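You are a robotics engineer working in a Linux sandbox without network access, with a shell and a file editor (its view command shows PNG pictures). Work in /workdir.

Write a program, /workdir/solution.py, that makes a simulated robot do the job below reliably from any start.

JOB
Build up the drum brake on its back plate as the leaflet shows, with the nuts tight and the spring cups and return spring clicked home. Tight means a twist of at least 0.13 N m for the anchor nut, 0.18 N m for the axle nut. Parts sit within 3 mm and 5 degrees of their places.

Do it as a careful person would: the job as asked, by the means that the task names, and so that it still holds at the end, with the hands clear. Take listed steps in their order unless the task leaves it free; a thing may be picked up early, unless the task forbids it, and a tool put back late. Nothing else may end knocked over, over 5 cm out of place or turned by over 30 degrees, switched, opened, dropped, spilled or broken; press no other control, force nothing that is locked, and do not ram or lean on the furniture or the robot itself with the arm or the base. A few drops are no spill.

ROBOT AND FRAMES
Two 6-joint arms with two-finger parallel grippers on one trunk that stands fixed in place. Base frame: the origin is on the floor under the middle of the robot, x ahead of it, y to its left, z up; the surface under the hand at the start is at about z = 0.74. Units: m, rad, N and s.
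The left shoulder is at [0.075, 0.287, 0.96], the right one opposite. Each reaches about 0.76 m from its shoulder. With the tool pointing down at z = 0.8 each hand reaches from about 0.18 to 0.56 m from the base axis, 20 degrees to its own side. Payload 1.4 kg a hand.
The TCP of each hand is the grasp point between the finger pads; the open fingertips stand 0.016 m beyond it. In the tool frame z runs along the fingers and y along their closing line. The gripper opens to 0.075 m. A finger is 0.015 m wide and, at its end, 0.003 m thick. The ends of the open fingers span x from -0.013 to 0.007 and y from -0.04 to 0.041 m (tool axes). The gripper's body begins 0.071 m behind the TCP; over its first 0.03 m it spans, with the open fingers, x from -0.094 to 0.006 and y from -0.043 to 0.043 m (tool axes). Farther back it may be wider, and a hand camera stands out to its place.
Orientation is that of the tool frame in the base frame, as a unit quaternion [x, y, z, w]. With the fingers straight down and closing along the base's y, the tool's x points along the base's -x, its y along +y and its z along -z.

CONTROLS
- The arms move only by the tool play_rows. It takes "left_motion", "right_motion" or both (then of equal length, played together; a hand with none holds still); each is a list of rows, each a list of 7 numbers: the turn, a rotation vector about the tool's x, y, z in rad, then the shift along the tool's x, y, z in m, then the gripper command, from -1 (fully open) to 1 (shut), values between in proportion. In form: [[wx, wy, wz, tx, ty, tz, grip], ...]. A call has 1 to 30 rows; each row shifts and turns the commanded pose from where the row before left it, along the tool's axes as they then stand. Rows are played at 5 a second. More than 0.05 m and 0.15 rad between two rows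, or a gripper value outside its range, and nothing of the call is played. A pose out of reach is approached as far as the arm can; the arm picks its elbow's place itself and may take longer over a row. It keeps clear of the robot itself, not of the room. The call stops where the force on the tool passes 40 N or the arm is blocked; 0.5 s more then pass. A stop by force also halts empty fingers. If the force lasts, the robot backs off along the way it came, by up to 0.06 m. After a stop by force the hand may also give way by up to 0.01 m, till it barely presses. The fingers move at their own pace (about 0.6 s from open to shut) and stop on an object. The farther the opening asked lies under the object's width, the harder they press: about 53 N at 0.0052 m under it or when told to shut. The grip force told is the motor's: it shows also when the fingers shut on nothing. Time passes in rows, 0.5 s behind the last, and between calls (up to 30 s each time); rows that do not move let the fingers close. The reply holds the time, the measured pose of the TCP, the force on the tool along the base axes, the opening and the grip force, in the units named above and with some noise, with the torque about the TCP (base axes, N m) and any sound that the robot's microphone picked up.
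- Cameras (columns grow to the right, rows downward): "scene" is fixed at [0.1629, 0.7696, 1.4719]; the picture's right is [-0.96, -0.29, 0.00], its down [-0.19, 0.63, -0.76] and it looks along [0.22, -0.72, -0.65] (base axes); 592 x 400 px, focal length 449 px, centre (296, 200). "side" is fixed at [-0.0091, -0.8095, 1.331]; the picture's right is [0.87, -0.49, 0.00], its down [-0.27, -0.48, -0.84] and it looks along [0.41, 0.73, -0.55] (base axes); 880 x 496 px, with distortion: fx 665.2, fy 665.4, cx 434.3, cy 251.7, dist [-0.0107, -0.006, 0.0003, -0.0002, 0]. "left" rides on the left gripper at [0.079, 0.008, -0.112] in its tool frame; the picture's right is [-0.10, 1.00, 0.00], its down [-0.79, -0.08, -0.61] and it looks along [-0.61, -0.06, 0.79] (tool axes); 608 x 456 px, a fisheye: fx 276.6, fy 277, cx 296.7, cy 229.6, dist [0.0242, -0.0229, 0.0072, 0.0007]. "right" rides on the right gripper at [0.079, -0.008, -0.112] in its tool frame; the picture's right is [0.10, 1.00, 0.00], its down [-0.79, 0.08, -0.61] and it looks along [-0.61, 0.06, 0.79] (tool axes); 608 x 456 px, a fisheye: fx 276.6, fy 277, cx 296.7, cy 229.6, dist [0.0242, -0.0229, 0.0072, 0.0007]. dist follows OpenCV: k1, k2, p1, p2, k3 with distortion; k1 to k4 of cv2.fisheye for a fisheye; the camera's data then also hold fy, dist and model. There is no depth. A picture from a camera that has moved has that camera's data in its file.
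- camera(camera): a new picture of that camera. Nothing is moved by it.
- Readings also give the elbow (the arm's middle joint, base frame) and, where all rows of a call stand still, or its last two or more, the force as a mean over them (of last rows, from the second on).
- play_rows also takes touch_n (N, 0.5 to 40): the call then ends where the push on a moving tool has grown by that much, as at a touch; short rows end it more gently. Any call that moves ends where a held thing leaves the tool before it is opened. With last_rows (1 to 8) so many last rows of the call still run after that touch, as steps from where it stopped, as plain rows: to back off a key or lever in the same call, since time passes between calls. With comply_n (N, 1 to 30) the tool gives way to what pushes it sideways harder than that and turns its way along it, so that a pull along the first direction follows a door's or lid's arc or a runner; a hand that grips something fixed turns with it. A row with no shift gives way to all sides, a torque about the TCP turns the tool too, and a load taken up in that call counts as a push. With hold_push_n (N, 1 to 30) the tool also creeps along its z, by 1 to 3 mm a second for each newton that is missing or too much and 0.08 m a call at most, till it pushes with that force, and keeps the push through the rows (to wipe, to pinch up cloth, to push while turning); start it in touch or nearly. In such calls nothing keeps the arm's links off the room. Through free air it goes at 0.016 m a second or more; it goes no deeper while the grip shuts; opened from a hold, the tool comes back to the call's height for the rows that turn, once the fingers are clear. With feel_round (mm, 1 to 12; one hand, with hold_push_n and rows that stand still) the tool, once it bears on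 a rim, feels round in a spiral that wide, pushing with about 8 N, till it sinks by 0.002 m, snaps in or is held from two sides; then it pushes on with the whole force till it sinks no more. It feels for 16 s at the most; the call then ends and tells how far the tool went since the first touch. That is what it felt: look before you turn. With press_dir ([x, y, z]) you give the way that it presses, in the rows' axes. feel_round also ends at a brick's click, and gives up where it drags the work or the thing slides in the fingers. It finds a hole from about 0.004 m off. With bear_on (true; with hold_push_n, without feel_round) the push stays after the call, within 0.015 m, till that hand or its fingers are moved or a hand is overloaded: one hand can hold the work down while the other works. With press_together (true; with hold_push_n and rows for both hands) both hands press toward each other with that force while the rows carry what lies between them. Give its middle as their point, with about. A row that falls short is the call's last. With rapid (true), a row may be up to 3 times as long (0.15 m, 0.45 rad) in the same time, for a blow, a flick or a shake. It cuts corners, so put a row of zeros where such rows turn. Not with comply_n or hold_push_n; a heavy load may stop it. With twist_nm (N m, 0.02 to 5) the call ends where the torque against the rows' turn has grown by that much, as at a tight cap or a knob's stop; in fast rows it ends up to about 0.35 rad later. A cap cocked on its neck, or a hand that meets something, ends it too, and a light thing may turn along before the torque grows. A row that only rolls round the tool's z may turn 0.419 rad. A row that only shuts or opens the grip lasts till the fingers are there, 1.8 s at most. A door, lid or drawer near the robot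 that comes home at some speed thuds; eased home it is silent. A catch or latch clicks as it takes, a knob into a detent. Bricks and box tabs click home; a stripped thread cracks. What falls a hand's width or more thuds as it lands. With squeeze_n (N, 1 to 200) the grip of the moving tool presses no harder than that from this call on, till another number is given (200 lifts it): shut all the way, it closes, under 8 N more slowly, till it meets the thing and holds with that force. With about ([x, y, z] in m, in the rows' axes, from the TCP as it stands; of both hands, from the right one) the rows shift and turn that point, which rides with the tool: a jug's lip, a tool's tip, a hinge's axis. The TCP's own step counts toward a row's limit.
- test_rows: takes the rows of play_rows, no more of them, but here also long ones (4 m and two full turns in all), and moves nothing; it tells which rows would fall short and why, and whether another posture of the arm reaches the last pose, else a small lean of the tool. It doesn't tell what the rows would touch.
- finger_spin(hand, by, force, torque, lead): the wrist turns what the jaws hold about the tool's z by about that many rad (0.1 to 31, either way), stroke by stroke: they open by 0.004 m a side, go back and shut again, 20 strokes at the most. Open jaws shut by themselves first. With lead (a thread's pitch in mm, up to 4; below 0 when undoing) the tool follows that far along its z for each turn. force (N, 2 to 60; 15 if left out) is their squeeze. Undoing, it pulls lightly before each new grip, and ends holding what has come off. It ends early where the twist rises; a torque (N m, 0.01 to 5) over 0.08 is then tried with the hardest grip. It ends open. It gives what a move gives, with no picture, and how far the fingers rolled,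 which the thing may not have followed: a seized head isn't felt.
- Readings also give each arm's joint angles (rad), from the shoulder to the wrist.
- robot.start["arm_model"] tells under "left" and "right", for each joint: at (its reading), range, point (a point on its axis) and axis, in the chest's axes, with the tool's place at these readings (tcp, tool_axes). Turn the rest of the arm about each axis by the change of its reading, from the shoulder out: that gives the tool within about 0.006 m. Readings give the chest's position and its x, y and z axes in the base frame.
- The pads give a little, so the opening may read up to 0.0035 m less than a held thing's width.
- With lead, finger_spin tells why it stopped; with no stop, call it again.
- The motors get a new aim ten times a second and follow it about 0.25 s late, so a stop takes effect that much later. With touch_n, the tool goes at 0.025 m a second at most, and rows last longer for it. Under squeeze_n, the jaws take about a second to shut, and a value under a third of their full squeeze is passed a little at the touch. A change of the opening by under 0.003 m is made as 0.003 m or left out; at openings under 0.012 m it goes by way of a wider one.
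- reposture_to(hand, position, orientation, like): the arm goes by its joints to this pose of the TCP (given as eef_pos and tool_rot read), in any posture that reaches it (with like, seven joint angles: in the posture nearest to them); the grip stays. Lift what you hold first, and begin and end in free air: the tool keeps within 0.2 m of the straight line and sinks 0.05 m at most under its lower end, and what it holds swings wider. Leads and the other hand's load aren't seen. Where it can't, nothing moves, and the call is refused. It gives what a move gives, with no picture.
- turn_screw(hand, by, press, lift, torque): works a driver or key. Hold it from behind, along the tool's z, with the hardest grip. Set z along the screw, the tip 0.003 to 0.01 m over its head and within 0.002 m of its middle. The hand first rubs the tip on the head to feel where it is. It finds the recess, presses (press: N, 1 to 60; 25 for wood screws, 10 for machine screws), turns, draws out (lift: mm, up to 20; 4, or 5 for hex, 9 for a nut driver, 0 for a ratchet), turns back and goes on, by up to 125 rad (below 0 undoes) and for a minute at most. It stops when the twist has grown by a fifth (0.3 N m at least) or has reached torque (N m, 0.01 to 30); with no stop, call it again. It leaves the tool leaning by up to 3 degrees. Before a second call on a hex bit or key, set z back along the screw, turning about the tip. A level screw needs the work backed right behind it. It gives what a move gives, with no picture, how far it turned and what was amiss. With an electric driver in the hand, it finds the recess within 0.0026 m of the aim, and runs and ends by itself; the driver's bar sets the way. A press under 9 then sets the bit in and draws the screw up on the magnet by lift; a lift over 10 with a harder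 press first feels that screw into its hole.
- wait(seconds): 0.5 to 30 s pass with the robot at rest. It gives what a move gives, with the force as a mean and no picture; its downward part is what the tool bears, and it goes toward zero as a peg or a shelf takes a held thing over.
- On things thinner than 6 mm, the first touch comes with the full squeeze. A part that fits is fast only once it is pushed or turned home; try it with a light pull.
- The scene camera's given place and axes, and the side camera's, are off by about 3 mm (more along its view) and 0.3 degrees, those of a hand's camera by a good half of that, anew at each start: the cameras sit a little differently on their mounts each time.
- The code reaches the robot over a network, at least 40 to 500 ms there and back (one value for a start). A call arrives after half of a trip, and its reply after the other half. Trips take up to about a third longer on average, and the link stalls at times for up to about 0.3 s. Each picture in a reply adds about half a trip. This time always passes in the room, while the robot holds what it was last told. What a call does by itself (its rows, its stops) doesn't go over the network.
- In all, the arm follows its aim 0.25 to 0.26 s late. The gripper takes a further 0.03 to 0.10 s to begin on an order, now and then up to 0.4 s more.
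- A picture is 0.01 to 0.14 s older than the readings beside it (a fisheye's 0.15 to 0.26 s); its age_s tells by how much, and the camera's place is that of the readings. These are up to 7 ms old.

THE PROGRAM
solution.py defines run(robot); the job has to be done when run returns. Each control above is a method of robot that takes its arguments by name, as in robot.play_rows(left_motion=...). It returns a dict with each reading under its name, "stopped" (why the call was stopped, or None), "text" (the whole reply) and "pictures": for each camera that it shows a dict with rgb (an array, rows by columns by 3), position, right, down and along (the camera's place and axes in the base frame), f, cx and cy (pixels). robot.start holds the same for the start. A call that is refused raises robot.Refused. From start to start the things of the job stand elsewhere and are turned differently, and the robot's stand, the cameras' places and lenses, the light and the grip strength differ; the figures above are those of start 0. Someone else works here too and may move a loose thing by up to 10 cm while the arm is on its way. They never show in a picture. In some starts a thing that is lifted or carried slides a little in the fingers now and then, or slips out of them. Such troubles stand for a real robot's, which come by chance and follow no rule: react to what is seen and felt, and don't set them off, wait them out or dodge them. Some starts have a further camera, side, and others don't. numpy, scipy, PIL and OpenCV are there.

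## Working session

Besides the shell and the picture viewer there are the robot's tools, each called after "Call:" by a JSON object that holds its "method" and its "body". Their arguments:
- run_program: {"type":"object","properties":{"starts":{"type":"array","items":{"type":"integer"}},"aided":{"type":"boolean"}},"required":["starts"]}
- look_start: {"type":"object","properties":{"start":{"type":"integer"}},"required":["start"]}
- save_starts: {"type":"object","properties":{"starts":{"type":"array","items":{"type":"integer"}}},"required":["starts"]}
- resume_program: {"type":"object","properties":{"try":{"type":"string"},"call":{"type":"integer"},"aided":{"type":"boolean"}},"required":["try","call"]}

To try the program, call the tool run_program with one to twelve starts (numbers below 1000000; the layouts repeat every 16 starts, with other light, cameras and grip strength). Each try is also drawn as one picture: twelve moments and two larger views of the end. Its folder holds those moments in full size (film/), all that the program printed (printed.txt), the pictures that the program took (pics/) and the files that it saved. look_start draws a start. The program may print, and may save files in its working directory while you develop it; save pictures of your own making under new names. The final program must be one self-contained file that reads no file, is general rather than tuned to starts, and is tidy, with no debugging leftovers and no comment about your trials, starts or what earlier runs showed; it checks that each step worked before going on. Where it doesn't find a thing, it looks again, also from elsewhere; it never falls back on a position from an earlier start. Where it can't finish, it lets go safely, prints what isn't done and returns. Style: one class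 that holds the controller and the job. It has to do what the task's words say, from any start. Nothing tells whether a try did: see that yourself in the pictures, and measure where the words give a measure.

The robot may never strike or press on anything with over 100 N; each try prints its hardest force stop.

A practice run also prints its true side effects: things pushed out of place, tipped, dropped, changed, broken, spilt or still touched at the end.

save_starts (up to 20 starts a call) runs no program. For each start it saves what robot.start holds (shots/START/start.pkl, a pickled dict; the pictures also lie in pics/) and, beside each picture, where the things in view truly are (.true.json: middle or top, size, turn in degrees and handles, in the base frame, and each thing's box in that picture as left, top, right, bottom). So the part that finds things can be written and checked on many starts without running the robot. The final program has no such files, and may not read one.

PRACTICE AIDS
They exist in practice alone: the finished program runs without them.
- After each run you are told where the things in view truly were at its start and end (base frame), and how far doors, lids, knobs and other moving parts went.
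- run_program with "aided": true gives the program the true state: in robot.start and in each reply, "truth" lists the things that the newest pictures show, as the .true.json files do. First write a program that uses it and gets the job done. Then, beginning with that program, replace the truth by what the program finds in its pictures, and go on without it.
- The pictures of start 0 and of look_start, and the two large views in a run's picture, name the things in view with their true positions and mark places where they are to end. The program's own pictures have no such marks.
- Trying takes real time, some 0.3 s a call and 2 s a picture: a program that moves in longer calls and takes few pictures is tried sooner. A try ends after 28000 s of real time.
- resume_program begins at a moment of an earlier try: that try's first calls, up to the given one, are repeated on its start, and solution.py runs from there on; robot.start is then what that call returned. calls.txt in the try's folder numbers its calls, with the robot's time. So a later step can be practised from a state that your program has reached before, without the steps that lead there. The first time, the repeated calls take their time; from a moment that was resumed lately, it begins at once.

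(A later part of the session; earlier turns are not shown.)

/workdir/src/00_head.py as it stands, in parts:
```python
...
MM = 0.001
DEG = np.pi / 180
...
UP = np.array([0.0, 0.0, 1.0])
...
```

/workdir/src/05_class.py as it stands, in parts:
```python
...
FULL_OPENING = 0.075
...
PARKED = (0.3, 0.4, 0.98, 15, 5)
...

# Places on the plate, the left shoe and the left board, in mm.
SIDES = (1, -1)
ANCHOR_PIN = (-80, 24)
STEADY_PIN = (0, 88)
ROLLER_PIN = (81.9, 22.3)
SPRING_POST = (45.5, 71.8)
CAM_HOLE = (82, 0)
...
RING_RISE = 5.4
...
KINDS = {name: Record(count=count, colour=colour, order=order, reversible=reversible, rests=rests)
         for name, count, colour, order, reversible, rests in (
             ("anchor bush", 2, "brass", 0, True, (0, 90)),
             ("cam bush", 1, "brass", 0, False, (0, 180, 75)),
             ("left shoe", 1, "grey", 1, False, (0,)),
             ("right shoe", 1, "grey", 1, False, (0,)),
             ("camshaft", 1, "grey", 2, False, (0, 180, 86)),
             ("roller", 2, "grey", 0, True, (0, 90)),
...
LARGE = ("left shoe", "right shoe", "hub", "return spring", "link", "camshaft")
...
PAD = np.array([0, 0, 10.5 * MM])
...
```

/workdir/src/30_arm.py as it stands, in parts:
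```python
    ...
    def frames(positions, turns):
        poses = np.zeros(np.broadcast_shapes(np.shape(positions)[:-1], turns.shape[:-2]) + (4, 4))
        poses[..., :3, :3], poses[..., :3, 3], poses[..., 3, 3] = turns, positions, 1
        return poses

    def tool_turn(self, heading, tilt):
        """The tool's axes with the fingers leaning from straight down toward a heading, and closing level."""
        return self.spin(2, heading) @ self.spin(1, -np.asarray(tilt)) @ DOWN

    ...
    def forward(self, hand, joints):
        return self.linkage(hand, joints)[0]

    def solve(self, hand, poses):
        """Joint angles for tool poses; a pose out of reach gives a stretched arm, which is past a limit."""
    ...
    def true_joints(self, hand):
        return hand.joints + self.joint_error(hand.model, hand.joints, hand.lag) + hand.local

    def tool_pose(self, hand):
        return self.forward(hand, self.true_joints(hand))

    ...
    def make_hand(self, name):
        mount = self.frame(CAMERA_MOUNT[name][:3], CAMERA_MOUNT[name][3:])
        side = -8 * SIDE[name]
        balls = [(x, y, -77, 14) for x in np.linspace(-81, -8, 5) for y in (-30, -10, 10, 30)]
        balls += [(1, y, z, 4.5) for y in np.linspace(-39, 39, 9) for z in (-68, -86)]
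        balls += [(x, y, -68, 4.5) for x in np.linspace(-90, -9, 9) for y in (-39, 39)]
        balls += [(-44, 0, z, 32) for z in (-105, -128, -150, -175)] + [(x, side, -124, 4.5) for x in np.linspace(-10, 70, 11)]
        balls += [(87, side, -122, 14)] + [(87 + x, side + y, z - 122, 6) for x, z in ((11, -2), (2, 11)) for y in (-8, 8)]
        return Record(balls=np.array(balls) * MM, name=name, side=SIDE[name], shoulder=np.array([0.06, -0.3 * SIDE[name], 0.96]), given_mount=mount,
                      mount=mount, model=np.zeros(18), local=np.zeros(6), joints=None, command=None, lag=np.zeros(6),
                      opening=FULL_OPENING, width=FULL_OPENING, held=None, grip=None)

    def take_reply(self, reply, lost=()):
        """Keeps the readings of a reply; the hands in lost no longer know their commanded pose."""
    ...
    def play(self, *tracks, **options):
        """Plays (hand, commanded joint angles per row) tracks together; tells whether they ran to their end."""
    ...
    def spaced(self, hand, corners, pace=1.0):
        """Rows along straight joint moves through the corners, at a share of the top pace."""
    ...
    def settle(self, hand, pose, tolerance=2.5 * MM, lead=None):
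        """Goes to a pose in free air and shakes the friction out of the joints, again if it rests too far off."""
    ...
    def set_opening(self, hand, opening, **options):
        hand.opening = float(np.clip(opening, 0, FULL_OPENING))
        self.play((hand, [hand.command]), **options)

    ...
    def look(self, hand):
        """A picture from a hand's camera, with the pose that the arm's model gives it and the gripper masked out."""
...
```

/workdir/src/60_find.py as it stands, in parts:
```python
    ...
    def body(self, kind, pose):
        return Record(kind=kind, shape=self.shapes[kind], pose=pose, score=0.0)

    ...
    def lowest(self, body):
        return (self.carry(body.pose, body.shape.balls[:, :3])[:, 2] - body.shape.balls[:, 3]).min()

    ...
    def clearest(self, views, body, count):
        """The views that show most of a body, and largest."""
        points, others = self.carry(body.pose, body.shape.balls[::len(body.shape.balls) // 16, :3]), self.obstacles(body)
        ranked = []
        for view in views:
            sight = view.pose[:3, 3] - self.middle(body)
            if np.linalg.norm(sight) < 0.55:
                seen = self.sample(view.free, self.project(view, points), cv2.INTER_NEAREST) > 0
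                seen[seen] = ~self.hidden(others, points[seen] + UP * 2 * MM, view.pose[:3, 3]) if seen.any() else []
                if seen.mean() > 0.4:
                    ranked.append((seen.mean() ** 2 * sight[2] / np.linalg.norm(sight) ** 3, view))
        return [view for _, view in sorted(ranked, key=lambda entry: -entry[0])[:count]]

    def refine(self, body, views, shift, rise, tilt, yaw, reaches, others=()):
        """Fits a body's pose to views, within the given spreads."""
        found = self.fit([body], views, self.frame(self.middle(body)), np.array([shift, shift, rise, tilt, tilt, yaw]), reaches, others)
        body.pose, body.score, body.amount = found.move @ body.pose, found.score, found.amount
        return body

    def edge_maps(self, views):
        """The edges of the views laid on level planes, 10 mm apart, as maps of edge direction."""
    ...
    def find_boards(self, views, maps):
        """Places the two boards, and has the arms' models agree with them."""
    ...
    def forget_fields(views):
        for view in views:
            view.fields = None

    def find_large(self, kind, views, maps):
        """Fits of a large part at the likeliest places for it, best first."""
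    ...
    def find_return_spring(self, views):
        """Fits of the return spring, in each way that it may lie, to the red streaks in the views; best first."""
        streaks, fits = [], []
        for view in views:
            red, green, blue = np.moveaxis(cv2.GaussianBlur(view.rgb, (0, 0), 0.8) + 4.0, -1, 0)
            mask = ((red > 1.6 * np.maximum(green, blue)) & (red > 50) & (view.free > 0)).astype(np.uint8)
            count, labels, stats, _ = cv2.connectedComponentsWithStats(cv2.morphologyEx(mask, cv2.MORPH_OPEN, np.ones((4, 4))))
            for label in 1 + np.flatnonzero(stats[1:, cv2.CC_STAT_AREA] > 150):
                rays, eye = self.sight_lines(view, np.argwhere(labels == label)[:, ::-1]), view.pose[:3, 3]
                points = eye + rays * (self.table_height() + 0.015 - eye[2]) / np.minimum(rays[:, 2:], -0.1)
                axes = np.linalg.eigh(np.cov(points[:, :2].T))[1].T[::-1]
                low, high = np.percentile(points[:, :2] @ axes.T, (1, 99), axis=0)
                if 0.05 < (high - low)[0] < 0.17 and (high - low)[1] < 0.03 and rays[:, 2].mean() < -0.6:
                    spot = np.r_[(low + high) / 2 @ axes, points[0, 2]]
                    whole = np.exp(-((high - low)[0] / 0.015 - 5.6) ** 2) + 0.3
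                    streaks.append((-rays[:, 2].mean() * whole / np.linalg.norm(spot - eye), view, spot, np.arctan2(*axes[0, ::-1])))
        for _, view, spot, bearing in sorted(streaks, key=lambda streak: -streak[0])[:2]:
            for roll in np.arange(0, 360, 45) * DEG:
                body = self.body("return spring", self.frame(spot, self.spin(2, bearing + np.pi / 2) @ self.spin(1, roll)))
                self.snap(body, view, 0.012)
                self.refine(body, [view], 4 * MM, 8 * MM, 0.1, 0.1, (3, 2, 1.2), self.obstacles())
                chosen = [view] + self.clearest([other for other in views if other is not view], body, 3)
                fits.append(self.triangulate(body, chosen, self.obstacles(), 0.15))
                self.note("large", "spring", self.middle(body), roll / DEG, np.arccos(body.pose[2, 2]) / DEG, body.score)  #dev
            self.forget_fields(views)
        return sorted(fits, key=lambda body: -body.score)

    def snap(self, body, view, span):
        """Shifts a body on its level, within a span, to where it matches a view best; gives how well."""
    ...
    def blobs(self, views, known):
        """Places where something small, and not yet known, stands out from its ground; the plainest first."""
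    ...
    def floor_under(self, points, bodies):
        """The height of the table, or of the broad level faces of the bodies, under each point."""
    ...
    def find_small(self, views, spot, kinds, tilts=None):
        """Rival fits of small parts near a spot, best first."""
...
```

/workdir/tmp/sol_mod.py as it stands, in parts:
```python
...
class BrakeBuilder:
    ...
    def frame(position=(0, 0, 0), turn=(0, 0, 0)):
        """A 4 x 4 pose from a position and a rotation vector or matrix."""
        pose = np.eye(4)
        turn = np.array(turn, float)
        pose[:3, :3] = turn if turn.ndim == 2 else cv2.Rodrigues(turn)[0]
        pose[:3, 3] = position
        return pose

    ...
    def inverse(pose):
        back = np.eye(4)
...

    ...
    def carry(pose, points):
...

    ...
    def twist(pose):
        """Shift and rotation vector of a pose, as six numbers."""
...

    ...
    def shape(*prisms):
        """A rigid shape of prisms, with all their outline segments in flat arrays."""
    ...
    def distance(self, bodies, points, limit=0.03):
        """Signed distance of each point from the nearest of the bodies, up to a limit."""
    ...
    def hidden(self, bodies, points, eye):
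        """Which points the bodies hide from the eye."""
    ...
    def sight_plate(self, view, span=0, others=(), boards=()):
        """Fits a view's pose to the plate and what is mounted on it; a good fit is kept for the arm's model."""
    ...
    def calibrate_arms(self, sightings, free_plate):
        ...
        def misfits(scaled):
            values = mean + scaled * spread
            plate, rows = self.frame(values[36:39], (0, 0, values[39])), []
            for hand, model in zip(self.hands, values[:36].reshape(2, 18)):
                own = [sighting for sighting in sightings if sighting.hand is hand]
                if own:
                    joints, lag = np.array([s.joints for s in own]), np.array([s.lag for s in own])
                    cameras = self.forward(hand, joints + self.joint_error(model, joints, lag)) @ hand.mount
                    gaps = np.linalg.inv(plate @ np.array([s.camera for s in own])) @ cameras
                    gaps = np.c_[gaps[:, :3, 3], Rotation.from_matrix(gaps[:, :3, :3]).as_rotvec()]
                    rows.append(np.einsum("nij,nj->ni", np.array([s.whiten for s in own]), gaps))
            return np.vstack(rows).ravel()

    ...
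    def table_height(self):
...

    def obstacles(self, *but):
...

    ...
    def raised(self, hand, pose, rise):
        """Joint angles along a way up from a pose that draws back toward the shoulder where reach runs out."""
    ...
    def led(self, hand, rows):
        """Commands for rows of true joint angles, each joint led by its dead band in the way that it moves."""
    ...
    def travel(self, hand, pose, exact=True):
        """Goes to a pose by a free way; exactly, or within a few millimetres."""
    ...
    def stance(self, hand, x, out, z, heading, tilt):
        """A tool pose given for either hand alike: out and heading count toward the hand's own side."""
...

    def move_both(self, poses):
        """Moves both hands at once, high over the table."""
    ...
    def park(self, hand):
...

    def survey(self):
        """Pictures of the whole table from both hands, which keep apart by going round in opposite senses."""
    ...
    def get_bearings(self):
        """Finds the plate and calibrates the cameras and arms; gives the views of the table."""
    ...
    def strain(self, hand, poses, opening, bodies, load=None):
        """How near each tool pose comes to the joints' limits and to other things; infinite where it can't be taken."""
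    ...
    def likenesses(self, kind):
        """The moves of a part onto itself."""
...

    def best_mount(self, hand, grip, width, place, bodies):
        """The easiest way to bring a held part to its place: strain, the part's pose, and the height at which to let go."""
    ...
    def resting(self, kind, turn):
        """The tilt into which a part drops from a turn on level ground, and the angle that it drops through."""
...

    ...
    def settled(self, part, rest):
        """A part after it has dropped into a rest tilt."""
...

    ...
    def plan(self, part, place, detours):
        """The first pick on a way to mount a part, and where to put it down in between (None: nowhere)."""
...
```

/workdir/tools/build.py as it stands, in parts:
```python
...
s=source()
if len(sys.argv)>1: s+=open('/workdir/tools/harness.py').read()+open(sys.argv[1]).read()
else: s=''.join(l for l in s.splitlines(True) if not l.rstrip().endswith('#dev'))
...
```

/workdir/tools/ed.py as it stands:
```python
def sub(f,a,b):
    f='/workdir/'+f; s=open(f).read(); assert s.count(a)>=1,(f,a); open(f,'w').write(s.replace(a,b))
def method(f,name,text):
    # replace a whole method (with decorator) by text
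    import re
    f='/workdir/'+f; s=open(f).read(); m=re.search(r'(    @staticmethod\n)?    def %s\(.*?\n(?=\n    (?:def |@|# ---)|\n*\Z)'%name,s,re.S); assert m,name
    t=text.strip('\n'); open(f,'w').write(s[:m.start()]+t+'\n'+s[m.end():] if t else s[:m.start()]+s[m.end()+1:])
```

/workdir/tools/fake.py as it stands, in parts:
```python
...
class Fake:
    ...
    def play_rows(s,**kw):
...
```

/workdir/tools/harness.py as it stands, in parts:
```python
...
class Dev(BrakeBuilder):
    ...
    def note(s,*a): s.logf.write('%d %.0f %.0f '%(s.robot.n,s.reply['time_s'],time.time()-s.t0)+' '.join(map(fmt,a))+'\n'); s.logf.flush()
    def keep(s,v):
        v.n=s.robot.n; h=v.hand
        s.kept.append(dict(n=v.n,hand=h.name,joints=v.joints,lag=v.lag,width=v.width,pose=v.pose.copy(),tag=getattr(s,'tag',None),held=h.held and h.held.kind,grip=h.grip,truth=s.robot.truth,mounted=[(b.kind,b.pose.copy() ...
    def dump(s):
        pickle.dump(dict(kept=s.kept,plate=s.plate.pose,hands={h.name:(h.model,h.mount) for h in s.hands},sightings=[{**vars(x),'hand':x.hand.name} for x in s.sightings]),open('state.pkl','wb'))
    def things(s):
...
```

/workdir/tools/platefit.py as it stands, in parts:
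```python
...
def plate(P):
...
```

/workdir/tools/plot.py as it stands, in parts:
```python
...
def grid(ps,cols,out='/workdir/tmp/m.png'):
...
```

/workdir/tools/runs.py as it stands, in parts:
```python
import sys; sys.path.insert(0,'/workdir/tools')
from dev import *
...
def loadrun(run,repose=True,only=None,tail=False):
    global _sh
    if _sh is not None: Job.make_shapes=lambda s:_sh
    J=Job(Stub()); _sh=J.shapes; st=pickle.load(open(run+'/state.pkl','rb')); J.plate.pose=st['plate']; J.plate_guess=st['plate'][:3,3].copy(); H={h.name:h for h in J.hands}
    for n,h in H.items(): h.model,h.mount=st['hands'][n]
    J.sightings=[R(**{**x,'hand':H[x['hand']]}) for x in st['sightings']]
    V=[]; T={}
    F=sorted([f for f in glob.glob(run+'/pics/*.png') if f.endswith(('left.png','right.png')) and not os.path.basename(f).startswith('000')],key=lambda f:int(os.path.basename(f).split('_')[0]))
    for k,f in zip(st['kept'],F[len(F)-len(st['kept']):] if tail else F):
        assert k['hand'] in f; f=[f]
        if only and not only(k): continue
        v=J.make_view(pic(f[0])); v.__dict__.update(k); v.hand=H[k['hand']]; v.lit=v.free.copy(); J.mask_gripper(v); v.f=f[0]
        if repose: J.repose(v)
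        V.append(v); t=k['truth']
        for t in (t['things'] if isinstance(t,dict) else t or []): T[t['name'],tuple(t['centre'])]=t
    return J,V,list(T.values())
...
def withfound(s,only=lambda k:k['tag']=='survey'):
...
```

```bash
cd /workdir; export OMP_NUM_THREADS=1 OPENBLAS_NUM_THREADS=1
cat > src/65_stock.py <<'E'

    # ------------------------------------------------------------------ keeping stock

    def lacking(self):
        """The kinds of which not all are mounted yet."""
        return [kind for kind, traits in KINDS.items() if sum(part.kind == kind for part in self.mounted) < traits.count]

    def take_stock(self, views):
        """Lists the loose parts that views of the whole table show."""
        self.loose, maps = [], self.edge_maps(views)
        fits = [fit for kind in LARGE if kind in self.lacking()
                for fit in (self.find_return_spring(views) if kind == "return spring" else self.find_large(kind, views, maps))]
        for fit in sorted(fits, key=lambda fit: -fit.score):
            taken = any(fit.kind == part.kind or self.overlap(fit, part) for part in self.loose)
            if fit.score > 0.2 and not taken:
                fit.odds = {fit.kind: fit.score}
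                self.loose.append(fit)
        self.add_small(views, self.blobs(views, self.obstacles())[:32])
        for part in self.loose:  #dev
            self.note("stock", part.kind, self.middle(part), np.arccos(min(1, part.pose[2, 2])) / DEG, {k: round(float(v), 2) for k, v in part.odds.items()})  #dev

    def overlap(self, body, other):
        """Whether two fits claim the same room."""
        points = self.carry(body.pose, body.shape.balls[::3, :3])
        return np.mean(self.distance([other], points) < 3 * MM) > 0.35

    def add_small(self, views, blobs, tilts=None):
        """Adds what lies at each blob to the loose parts, with the odds of its being each kind."""
        kinds = [kind for kind in self.lacking() if kind not in LARGE or kind == "camshaft"]
        for _, spot in blobs:
            rivals = self.find_small(views, spot, kinds, tilts) if self.distance(self.loose, spot[None])[0] > 5 * MM else []
            for rival in rivals:
                floor = self.floor_under(self.middle(rival)[None], [self.plate, *self.boards])[0]
                rival.score -= np.clip(abs(self.lowest(rival) - floor - (rival.kind == "washer") * 4 * MM) / MM - 5, 0, 10) * 0.02
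            if rivals:
                best = max(rivals, key=lambda rival: rival.score)
                best.odds = {rival.kind: rival.score for rival in sorted(rivals, key=lambda rival: rival.score)}
                if best.score > 0.08 and not any(self.overlap(best, part) for part in self.loose):
                    self.loose.append(best)
            if len(views) > 6 and sum(view.fields is not None for view in views) > 8:
                self.forget_fields(views)

    def close_view(self, hand, body, side):
        """A close picture of a body, taken from one side of the line from the shoulder."""
        point, size = self.middle(body), np.linalg.norm(body.shape.high - body.shape.low)
        turns, tilts, backs, depths = (grid.ravel() for grid in np.meshgrid(
            np.arange(-10, 61, 10) * DEG, np.arange(0, 46, 5) * DEG, (0.02, 0.04), np.array([0.04, 0.06, 0.09]) + 0.25 * size))
        axes = self.tool_turn(np.arctan2(*(point - hand.shoulder)[1::-1]) + side * turns, tilts)
        poses = self.frames(point - np.einsum("nij,nj->ni", axes, np.c_[backs + 0.1 * size, 0 * backs, depths]), axes)
        eyes, others = self.carry(hand.mount, np.zeros(3)) @ np.swapaxes(axes, 1, 2) + poses[:, :3, 3], self.obstacles(body)
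        costs = self.strain(hand, poses, hand.opening, self.obstacles()) + self.strain(hand, self.frame(-UP * 0.012) @ poses, hand.opening, self.obstacles())
        costs += np.linalg.norm(eyes - point, axis=1) * 12 + np.abs(turns - 40 * DEG)
        for index in np.argsort(costs)[:np.isfinite(costs).sum()]:
            if self.hidden(others, self.carry(body.pose, body.shape.balls[::9, :3]) + UP * 3 * MM, eyes[index]).mean() < 0.15:
                self.travel(hand, poses[index], exact=False)
                return [self.look(hand)]
        return []

    def inspect(self, part):
        """Takes a close look at a listed part from two sides, and lists instead what is there."""
        point = self.middle(part)
        hand = min(self.hands, key=lambda hand: np.linalg.norm(hand.shoulder - point))
        self.park(self.other(hand))
        self.tag = "inspect " + part.kind  #dev
        hand.opening = FULL_OPENING
        views = [view for side in SIDES for view in self.close_view(hand, part, side)]
        self.loose = [other for other in self.loose if other is not part and (
            other.seen or other.kind in LARGE or np.linalg.norm(self.middle(other) - point) > 0.03)]
        known = len(self.loose)
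        if views and part.kind in LARGE:
            self.loose += self.refit_large(part, views)
        if views and len(self.loose) == known:
            near = [blob for blob in self.blobs(views, self.obstacles()) if np.linalg.norm(blob[1] - point) < 0.035]
            self.add_small(views, sorted(near, key=lambda blob: np.linalg.norm(blob[1] - point) * 10 - blob[0]) + [(0, point)])
        found = [other for other in self.loose[known:] if other.score > 0.22]
        self.loose = self.loose[:known] + found
        for other in found:
            other.seen, other.views, other.odds = True, views, {other.kind: 1.0}
            self.level(other)
            self.note("inspected", other.kind, self.middle(other), np.arccos(min(1, other.pose[2, 2])) / DEG, other.score, self.lowest(other) - self.table_height())  #dev
        self.forget_fields(views)
        return found

    def refit_large(self, part, views):
        """The best close fit of a large part, or of what it may have been mistaken for, if it is good."""
        if part.kind == "return spring":
            return [fit for fit in self.find_return_spring(views)[:1] if fit.score > 0.22]
        trials = [part]
        if "shoe" in part.kind:
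            trials.append(self.body("left shoe" if part.kind == "right shoe" else "right shoe", part.pose @ self.frame(turn=(0, 0, np.pi))))
        for trial in trials:
            self.snap(trial, views[0], 0.006)
            self.refine(trial, views, 5 * MM, 5 * MM, 0.05, 0.1, (5, 3, 2, 1.2, 0.8), self.obstacles())
        return [fit for fit in sorted(trials, key=lambda fit: -fit.score)[:1] if fit.score > 0.25]

    def level(self, part):
        """Sets a part that was found nearly at rest exactly so."""
        rest, fall = self.resting(part.kind, part.pose[:3, :3])
        if KINDS[part.kind].reversible and part.pose[2, 2] < 0:
            part.pose = part.pose @ self.likenesses(part.kind)[len(self.likenesses(part.kind)) // 2]
        if fall < (2 if "shoe" in part.kind else 5) and rest != 75:
            middle = self.middle(part)
            part.pose = self.settled(part, rest).pose
            part.pose[:3, 3] += middle - self.middle(part)

    def fetch(self, kind, place):
        """Finds a loose part of a kind and makes sure of it from close by; looks over the table again if need be."""
        for patience in (2, 4, 8):
            for _ in range(patience):
                likely = [part for part in self.loose if kind in part.odds]
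                if not likely:
                    break
                part = max(likely, key=lambda part: part.odds[kind] + 0.2 * (part.kind == kind)
                           - 0.3 * np.linalg.norm(self.middle(part) - place.pose[:3, 3]) + 0.2 * abs(part.pose[2, 2]))
                for found in [part] if part.seen else self.inspect(part):
                    if found.kind == kind:
                        return found
            if patience < 8:
                self.take_stock(self.resurvey())
        return None

    def resurvey(self):
        for hand in self.hands:
            self.park(hand)
        self.tag = "resurvey"  #dev
        views = self.survey()
        self.move_both([self.stance(hand, *PARKED) for hand in self.hands])
        self.anchor(views)
        return views
E
cat > src/80_handle.py <<'E'

    # ------------------------------------------------------------------ handling

    def line(self, hand, pose, step=4 * MM):
        """Rows of true joint angles along a straight way from where the tool is to a pose."""
        start = self.tool_pose(hand)
        turn = self.twist(self.inverse(start) @ pose)[3:]
        count = int(max(np.linalg.norm((pose - start)[:3, 3]) / step, np.linalg.norm(turn) / 0.06)) + 1
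        shares = np.linspace(0, 1, count + 1)[1:, None]
        return self.solve(hand, self.frames(start[:3, 3] + shares * (pose - start)[:3, 3],
                                            start[:3, :3] @ Rotation.from_rotvec(shares * turn).as_matrix()))

    def rise(self, hand, height):
        """Lifts the hand straight up, at first slowly."""
        way = self.raised(hand, self.tool_pose(hand), height)
        rows = self.spaced(hand, way, 0.08)
        return self.play((hand, self.led(hand, np.vstack([rows[:4], rows[4::3], rows[-1:], rows[-1:]]))))

    def shut(self, hand, width, squeeze=200):
        """Closes the fingers gently on something of that width; tells whether they hold it."""
        self.set_opening(hand, min(hand.opening, width + 4 * MM))
        self.set_opening(hand, 0, squeeze_n=squeeze)
        self.note("shut", hand.name, width / MM, hand.width / MM, self.reply[hand.name + "_finger_force"])  #dev
        return -4.5 * MM < hand.width - width < 3 * MM

    def take(self, part, pick):
        """Looks at a part once more from just above, grips it and lifts it; tells whether the hand has it."""
        hand, others = pick.hand, self.obstacles(part)
        self.park(self.other(hand))
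        self.tag = "take " + part.kind  #dev
        hand.opening = pick.opening
        self.travel(hand, self.frame(UP * 0.026) @ pick.pose)
        view, before = self.look(hand), part.pose.copy()
        self.snap(part, view, 0.006)
        self.refine(part, [view], 4 * MM, 1 * MM, 0.005, 0.05 if KINDS[part.kind].order or part.pose[2, 2] < 0.9 else 0, (2, 1.2, 0.8), others)
        self.note("resight", part.kind, part.score, (part.pose - before)[:3, 3] / MM)  #dev
        if part.score < 0.15:
            part.pose, part.seen = before, False
            return False
        pose = part.pose @ self.inverse(pick.grip)
        self.settle(hand, pose, 2 * MM, self.led(hand, self.line(hand, pose)))
        held = self.shut(hand, pick.width)
        part.seen = False
        if held:
            self.loose = [other for other in self.loose if other is not part]
            hand.held, hand.hold, hand.grip = part, hand.width, pick.grip.copy()
            hand.grip[[0, 2], 3] = (self.inverse(self.tool_pose(hand)) @ part.pose)[[0, 2], 3]
            hand.grasp = hand.grip
        else:
            self.set_opening(hand, pick.opening)
        self.rise(hand, 0.04)
        return held

    def sight_held(self, hand, view):
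        """Fits the held part's place in the fingers to a view."""
        tool = view.pose @ self.inverse(hand.mount)
        body, pivot = self.body(hand.held.kind, tool @ hand.grasp), tool @ self.frame(PAD)
        spread = np.array([2 * MM, 0.5 * MM, 2 * MM, 0.7 * DEG, 1.5 * DEG, 0.7 * DEG])
        found = self.fit([body], [view], pivot, spread, (4, 3, 2, 1.2, 0.8), self.obstacles()[:1])
        self.note("held", hand.held.kind, found.score, found.amount, np.r_[found.state[:3] / MM, found.state[3:] / DEG])  #dev
        if found.score > 0.15:
            hand.grip = self.inverse(tool) @ found.move @ body.pose
        return found.score

    def locate(self, hand):
        """Takes a picture and makes the arm's model agree with the plate in it."""
        view = self.look(hand)
        held = [self.body(hand.held.kind, self.tool_pose(hand) @ hand.grip)] if hand.held else []
        sighting = self.sight_plate(view, 6, held)
        if sighting:
            view.pose = self.plate.pose @ sighting.camera
            hand.local = hand.local + self.solve(hand, view.pose @ self.inverse(hand.mount)) - self.true_joints(hand)
        return view

    def seat_for(self, hand, place, near):
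        """The pose of the held part at its place, turned about its axis as it is with the tool at a pose."""
        now, seats = near @ hand.grip, place.pose @ self.likenesses(place.kind)
        seat = seats[np.argmax((seats[:, :3, :3] * now[:3, :3]).sum((1, 2)))]
        if KINDS[place.kind].order in (0, 6):
            seat = seat @ self.frame(turn=(0, 0, self.twist(self.inverse(seat) @ now)[5]))
        return seat

    def offset(self, hand, place):
        """How far the held part's foot is from its seat, in the base frame."""
        tool = self.tool_pose(hand)
        return self.carry(tool @ hand.grip, place.foot) - self.carry(self.seat_for(hand, place, tool), place.foot)

    def line_up(self, hand, place, seat):
        """Brings the held part just over its place, by sight."""
        self.travel(hand, self.frame(UP * (place.depth + 0.012)) @ seat @ self.inverse(hand.grip))
        for _ in range(2):
            self.sight_held(hand, self.locate(hand))
            self.note("offset", self.offset(hand, place) / MM - UP * place.depth / MM)  #dev
            pose = self.frame(UP * (place.depth + 4 * MM)) @ self.seat_for(hand, place, self.tool_pose(hand)) @ self.inverse(hand.grip)
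            self.settle(hand, pose, 1.3 * MM)

    def press(self, hand, force, feel=None, rows=3):
        """Pushes straight down with a force, feeling round for a hole if asked."""
        options = {"feel_round": feel} if feel else {}
        grip = 1 - 2 * hand.opening / FULL_OPENING
        reply = self.robot.play_rows(**{hand.name + "_motion": [[0, 0, 0, 0, 0, 0, grip]] * rows}, hold_push_n=force,
                                     press_dir=(-self.forward(hand, hand.joints)[2, :3]).tolist(), **options)
        self.take_reply(reply, [hand])

    def let_go(self, hand, spare=5 * MM):
        self.set_opening(hand, max(hand.width, 0) + spare + 2 * MM)
        hand.held = None
E
python - <<'E'
import sys; sys.path.insert(0,'/workdir/tools')
from ed import *
sub('src/60_find.py','pose=pose, score=0.0)','pose=pose, score=0.0, seen=False, odds={})')
sub('src/60_find.py','''        for view in views:
            sighting = self.sight_plate(view, boards=self.boards)
            view.pose''','''        self.anchor(views)

    def anchor(self, views):
        """Corrects the views' poses by the plate and the boards in them."""
        for view in views:
            sighting = self.sight_plate(view, boards=self.boards)
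            view.pose''')
sub('src/30_arm.py','held=None, grip=None)','held=None, grip=None, grasp=None, hold=0.0)')
sub('tools/harness.py',"grip=h.grip,","grip=h.grip,grasp=h.grasp,local=h.local,")
sub('tools/harness.py',"pickle.dump(dict(kept=s.kept,","pickle.dump(dict(kept=s.kept,boards=[(b.kind,b.pose) for b in s.boards],")
sub('tools/harness.py',"mounted=[(b.kind,b.pose.copy()) for b in s.mounted]","mounted=[(b.kind,b.pose.copy()) for b in s.mounted],loose=[(b.kind,b.pose.copy(),b.seen) for b in s.loose]")
sub('tools/runs.py',"    V=[]; T={}","    V=[]; T={}; J.boards=[J.body(*b) for b in st.get('boards',[])]")
sub('tools/runs.py',"        V.append(v); t=k['truth']","        V.append(v); t=k['truth']")
E
cat > src/90_job.py <<'E'

    # ------------------------------------------------------------------ the job

    def place(self, kind, spot, depth, drop, on=None, yaw=0):
        """Where a part belongs (mm, on the plate or another part), how deep it goes on, and how far it may be dropped."""
        base = next((part for part in self.mounted if part.kind == on), self.plate)
        return Record(kind=kind, pose=base.pose @ self.frame(np.multiply(spot, MM), (0, 0, yaw * DEG)), depth=depth * MM,
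                      drop=drop * MM, foot=np.array([0, 88 * np.sign(self.shapes[kind].centre[1]), 15]) * MM * ("shoe" in kind))

    def places(self):
        """The places of the parts, in the leaflet's order."""
        shoes = dict(zip(SIDES, ("left shoe", "right shoe")))
        yield from (self.place("anchor bush", (ANCHOR_PIN[0], side * ANCHOR_PIN[1], 0), 36, 10) for side in SIDES)
        yield self.place("cam bush", (*CAM_HOLE, -17), 17, 10)
        yield from (self.place(shoes[side], (0, 0, 0), 25, 0) for side in SIDES)
        yield self.place("camshaft", (*CAM_HOLE, -20.4), 24.4, 16, yaw=90)
        yield from (self.place("roller", (ROLLER_PIN[0], side * ROLLER_PIN[1], 19), 12.5, 8, shoes[side]) for side in SIDES)
        yield self.place("link", (ANCHOR_PIN[0], 0, 19), 17, 10)
        yield from (self.place("anchor nut", (ANCHOR_PIN[0], side * ANCHOR_PIN[1], 24), 12, 2) for side in SIDES)
        yield from (self.place("steady spring", (STEADY_PIN[0], side * STEADY_PIN[1], 19), 21, 10) for side in SIDES)
        yield from (self.place("cup", (STEADY_PIN[0], side * STEADY_PIN[1], 30), 10, 0) for side in SIDES)
        yield self.place("return spring", (SPRING_POST[0], 0, 20.05 - RING_RISE), 9.5, 0)
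        yield self.place("hub", (0, 0, 26), 70, 4)
        yield self.place("washer", (0, 0, 78), 18, 8)
        yield self.place("axle nut", (0, 0, 82.2), 13.8, 2)
E
cat > exp/ins.py <<'E'
def off(s,h,p,t): s.note(t,s.offset(h,p)/MM,'F',np.array(s.reply[h.name+'_contact_force']),h.width/MM)
def experiment(s):
    s.tag='survey'; V=s.get_bearings(); s.find_boards(V,s.edge_maps(V)); s.take_stock(V); V=None; s.dump()
    for n,p in enumerate(s.places()):
        if n>=9: break
        for attempt in range(3):
            part=s.fetch(p.kind,p); s.dump()
            if part is None: print('no',p.kind); return
            pick,seat=s.plan(part,p,0)
            if pick is None: s.note('noplan',p.kind); break
            h=pick.hand; T=pick.pose; s.note('PLAN',p.kind,h.name,pick.width/MM,pick.opening/MM,np.arccos(-T[2,2])/DEG,pick.strain,s.least)
            if s.take(part,pick): break
        if not any(h.held for h in s.hands): continue
        s.tag='lifted '+p.kind; s.sight_held(h,s.look(h))
        _,seat,drop=s.best_mount(h,h.grip,pick.width,p,s.obstacles())
        if seat is None: _,seat,drop=s.best_mount(h,pick.grip,pick.width,p,s.obstacles())
        s.tag='lineup '+p.kind; s.line_up(h,p,seat); off(s,h,p,'lined')
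        for k in range(2):
            s.press(h,8,feel=4); off(s,h,p,'felt'); s.tag='felt '+p.kind; s.sight_held(h,s.locate(h)); off(s,h,p,'seen')
            if s.offset(h,p)[2]<drop+3*MM: break
        part.pose=s.tool_pose(h)@h.grip; seat=s.seat_for(h,p,s.tool_pose(h)); s.let_go(h); s.rise(h,.04)
        part.pose=seat; s.tag='after '+p.kind; v=s.locate(h); s.refine(part,[v],1*MM,1*MM,.005,.02,(3,2,1.2,.8),s.obstacles()); s.note('DONE',p.kind,part.score,s.twist(s.inverse(seat)@part.pose)*1000)
        s.mounted.append(part); s.dump()
    for h in s.hands: s.park(h)
E
cat > tmp/t25.py <<'E'
import sys,time; sys.path.insert(0,'/workdir/tools')
from runs import *
s=int(sys.argv[1]); J,V,T=withfound(s); J.verbose=False; t=time.time(); J.take_stock(V); print('stock',time.time()-t)
for p in J.loose: print(p.kind,(J.middle(p)/MM).round(),round(np.arccos(min(1,p.pose[2,2]))/DEG),{k:round(float(v),2) for k,v in p.odds.items()})
pickle.dump([(b.kind,b.pose,b.odds) for b in J.loose],open('tmp/stock%d.pkl'%s,'wb'))
for p in J.places():
    c=[b for b in J.loose if b.kind==p.kind]
    if c:
        b=max(c,key=lambda b:b.score); J.level(b); t=time.time()
        for d in range(4):
            pick,seat=J.plan(b,p,d)
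            if pick: break
        print(p.kind,d,pick and (pick.hand.name,round(pick.width/MM),round(np.arccos(-pick.pose[2,2])/DEG),round(pick.strain,2),round(J.least,2)),None if seat is None else (seat[:3,3].round(3),round(np.arccos(min(1,seat[2,2]))/DEG)),'%.1fs'%(time.time()-t)); J.loose=[x for x in J.loose if x is not b]
    J.mounted.append(J.body(p.kind,p.pose))
E
python tmp/t25.py 2
```

```text
stock 41.65535640716553
link [380. 191. 760.] 2 {'link': 0.5}
hub [ 295. -360.  776.] 0 {'hub': 0.47}
left shoe [525. 309. 766.] 1 {'left shoe': 0.42}
right shoe [ 504. -371.  767.] 1 {'right shoe': 0.37}
return spring [282. 355. 745.] 56 {'return spring': 0.22}
steady spring [ 469. -232.  758.] 0 {'steady spring': 0.32}
steady spring [488. 171. 757.] 0 {'steady spring': 0.4}
anchor bush [ 559. -167.  747.] 92 {'cam bush': 0.14, 'anchor bush': 0.18}
roller [ 296. -128.  746.] 1 {'cup': 0.29, 'roller': 0.51, 'anchor nut': 0.21}
roller [571. 214. 757.] 0 {'cup': 0.28, 'anchor nut': 0.21, 'roller': 0.49}
cup [ 247. -340.  748.] 86 {'camshaft': 0.05, 'roller': 0.14, 'anchor nut': 0.14, 'cup': 0.14}
cam bush [516. 399. 749.] 1 {'axle nut': 0.29, 'anchor bush': 0.28, 'cam bush': 0.47}
anchor nut [ 251. -433.  735.] 87 {'camshaft': 0.08, 'roller': 0.22, 'cup': 0.23, 'anchor nut': 0.28}
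anchor nut [438. 433. 742.] 0 {'cup': 0.41, 'roller': 0.25, 'anchor nut': 0.52}
axle nut [ 573. -230.  758.] 1 {'cam bush': 0.31, 'anchor bush': 0.33, 'axle nut': 0.47}
cup [ 383. -227.  755.] 0 {'roller': 0.11, 'cup': 0.31, 'anchor nut': 0.11}
anchor bush [450. 119. 748.] 0 {'axle nut': 0.17, 'anchor bush': 0.48, 'cam bush': 0.19}
camshaft [367.  94. 747.] 89 {'camshaft': 0.21, 'roller': 0.11, 'anchor nut': 0.13, 'cup': 0.15}
anchor nut [ 475. -328.  755.] 0 {'cup': 0.26, 'anchor nut': 0.37, 'roller': 0.2}
cup [265. 329. 753.] 86 {'anchor nut': 0.07, 'cup': 0.16}
washer [ 335. -247.  760.] 2 {'camshaft': -0.06, 'roller': 0.17, 'washer': 0.52}
cup [310. 374. 761.] 90 {'camshaft': -0.11, 'roller': -0.04, 'anchor nut': 0.06, 'cup': 0.11}
cup [306. 238. 753.] 179 {'anchor nut': 0.17, 'cup': 0.31}
cup [ 540. -439.  745.] 88 {'anchor nut': 0.14, 'cup': 0.17}
camshaft [471. 382. 740.] 83 {'camshaft': 0.13}
anchor bush 0 ('left', 17, 20, np.float64(0.07), np.float64(0.15)) None 0.4s
anchor bush 0 ('right', 17, 20, np.float64(0.43), np.float64(1.07)) None 0.5s
cam bush 0 ('left', 28, 30, np.float64(0.08), np.float64(0.73)) None 0.5s
left shoe 0 ('left', 8, 10, np.float64(0.0), np.float64(0.01)) None 0.1s
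right shoe 0 ('right', 8, 10, np.float64(0.0), np.float64(0.01)) None 0.1s
camshaft 1 ('right', 13, 10, np.float64(0.15), np.float64(2.09)) (array([ 0.437, -0.309,  0.756]), 86) 0.8s
roller 0 ('right', 21, 35, np.float64(0.2), np.float64(0.48)) None 0.9s
roller 0 ('left', 21, 35, np.float64(0.27), np.float64(0.7)) None 0.3s
link 0 ('left', 24, 15, np.float64(0.16), np.float64(0.19)) None 0.1s/workdir/tmp/t25.py:13: RuntimeWarning: invalid value encountered in arccos
  print(p.kind,d,pick and (pick.hand.name,round(pick.width/MM),round(np.arccos(-pick.pose[2,2])/DEG),round(pick.strain,2),round(J.least,2)),None if seat is None else (seat[:3,3].round(3),round(np.arccos(min(1,seat[2,2]))/DEG)),'%.1fs'%(time.time()-t)); J.loose=[x for x in J.loose if x is not b]
Traceback (most recent call last):
  File "/workdir/tmp/t25.py", line 13, in <module>
    print(p.kind,d,pick and (pick.hand.name,round(pick.width/MM),round(np.arccos(-pick.pose[2,2])/DEG),round(pick.strain,2),round(J.least,2)),None if seat is None else (seat[:3,3].round(3),round(np.arccos(min(1,seat[2,2]))/DEG)),'%.1fs'%(time.time()-t)); J.loose=[x for x in J.loose if x is not b]
                                                                 ~~~~~^^^^^^^^^^^^^^^^^^^^^^^^^^^^^^^^
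ValueError: cannot convert float NaN to integer
```

```bash
cd /workdir; ls; wc -l src/*.py; cat exp/ins.py
```

```text
exp
pics
runs
shots
solution.py
src
start0
tmp
tools
    15 src/00_head.py
   102 src/05_class.py
   170 src/10_geom.py
    59 src/15_shapes.py
   156 src/20_vision.py
   184 src/30_arm.py
   126 src/40_calib.py
   173 src/50_move.py
   286 src/60_find.py
   129 src/65_stock.py
   177 src/70_plan.py
   107 src/80_handle.py
    25 src/90_job.py
  1709 total
def off(s,h,p,t): s.note(t,s.offset(h,p)/MM,'F',np.array(s.reply[h.name+'_contact_force']),h.width/MM)
def experiment(s):
    s.tag='survey'; V=s.get_bearings(); s.find_boards(V,s.edge_maps(V)); s.take_stock(V); V=None; s.dump()
    for n,p in enumerate(s.places()):
        if n>=9: break
        for attempt in range(3):
            part=s.fetch(p.kind,p); s.dump()
            if part is None: print('no',p.kind); return
            pick,seat=s.plan(part,p,0)
            if pick is None: s.note('noplan',p.kind); break
            h=pick.hand; T=pick.pose; s.note('PLAN',p.kind,h.name,pick.width/MM,pick.opening/MM,np.arccos(-T[2,2])/DEG,pick.strain,s.least)
            if s.take(part,pick): break
        if not any(h.held for h in s.hands): continue
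        s.tag='lifted '+p.kind; s.sight_held(h,s.look(h))
        _,seat,drop=s.best_mount(h,h.grip,pick.width,p,s.obstacles())
        if seat is None: _,seat,drop=s.best_mount(h,pick.grip,pick.width,p,s.obstacles())
        s.tag='lineup '+p.kind; s.line_up(h,p,seat); off(s,h,p,'lined')
        for k in range(2):
            s.press(h,8,feel=4); off(s,h,p,'felt'); s.tag='felt '+p.kind; s.sight_held(h,s.locate(h)); off(s,h,p,'seen')
            if s.offset(h,p)[2]<drop+3*MM: break
        part.pose=s.tool_pose(h)@h.grip; seat=s.seat_for(h,p,s.tool_pose(h)); s.let_go(h); s.rise(h,.04)
        part.pose=seat; s.tag='after '+p.kind; v=s.locate(h); s.refine(part,[v],1*MM,1*MM,.005,.02,(3,2,1.2,.8),s.obstacles()); s.note('DONE',p.kind,part.score,s.twist(s.inverse(seat)@part.pose)*1000)
        s.mounted.append(part); s.dump()
    for h in s.hands: s.park(h)
```

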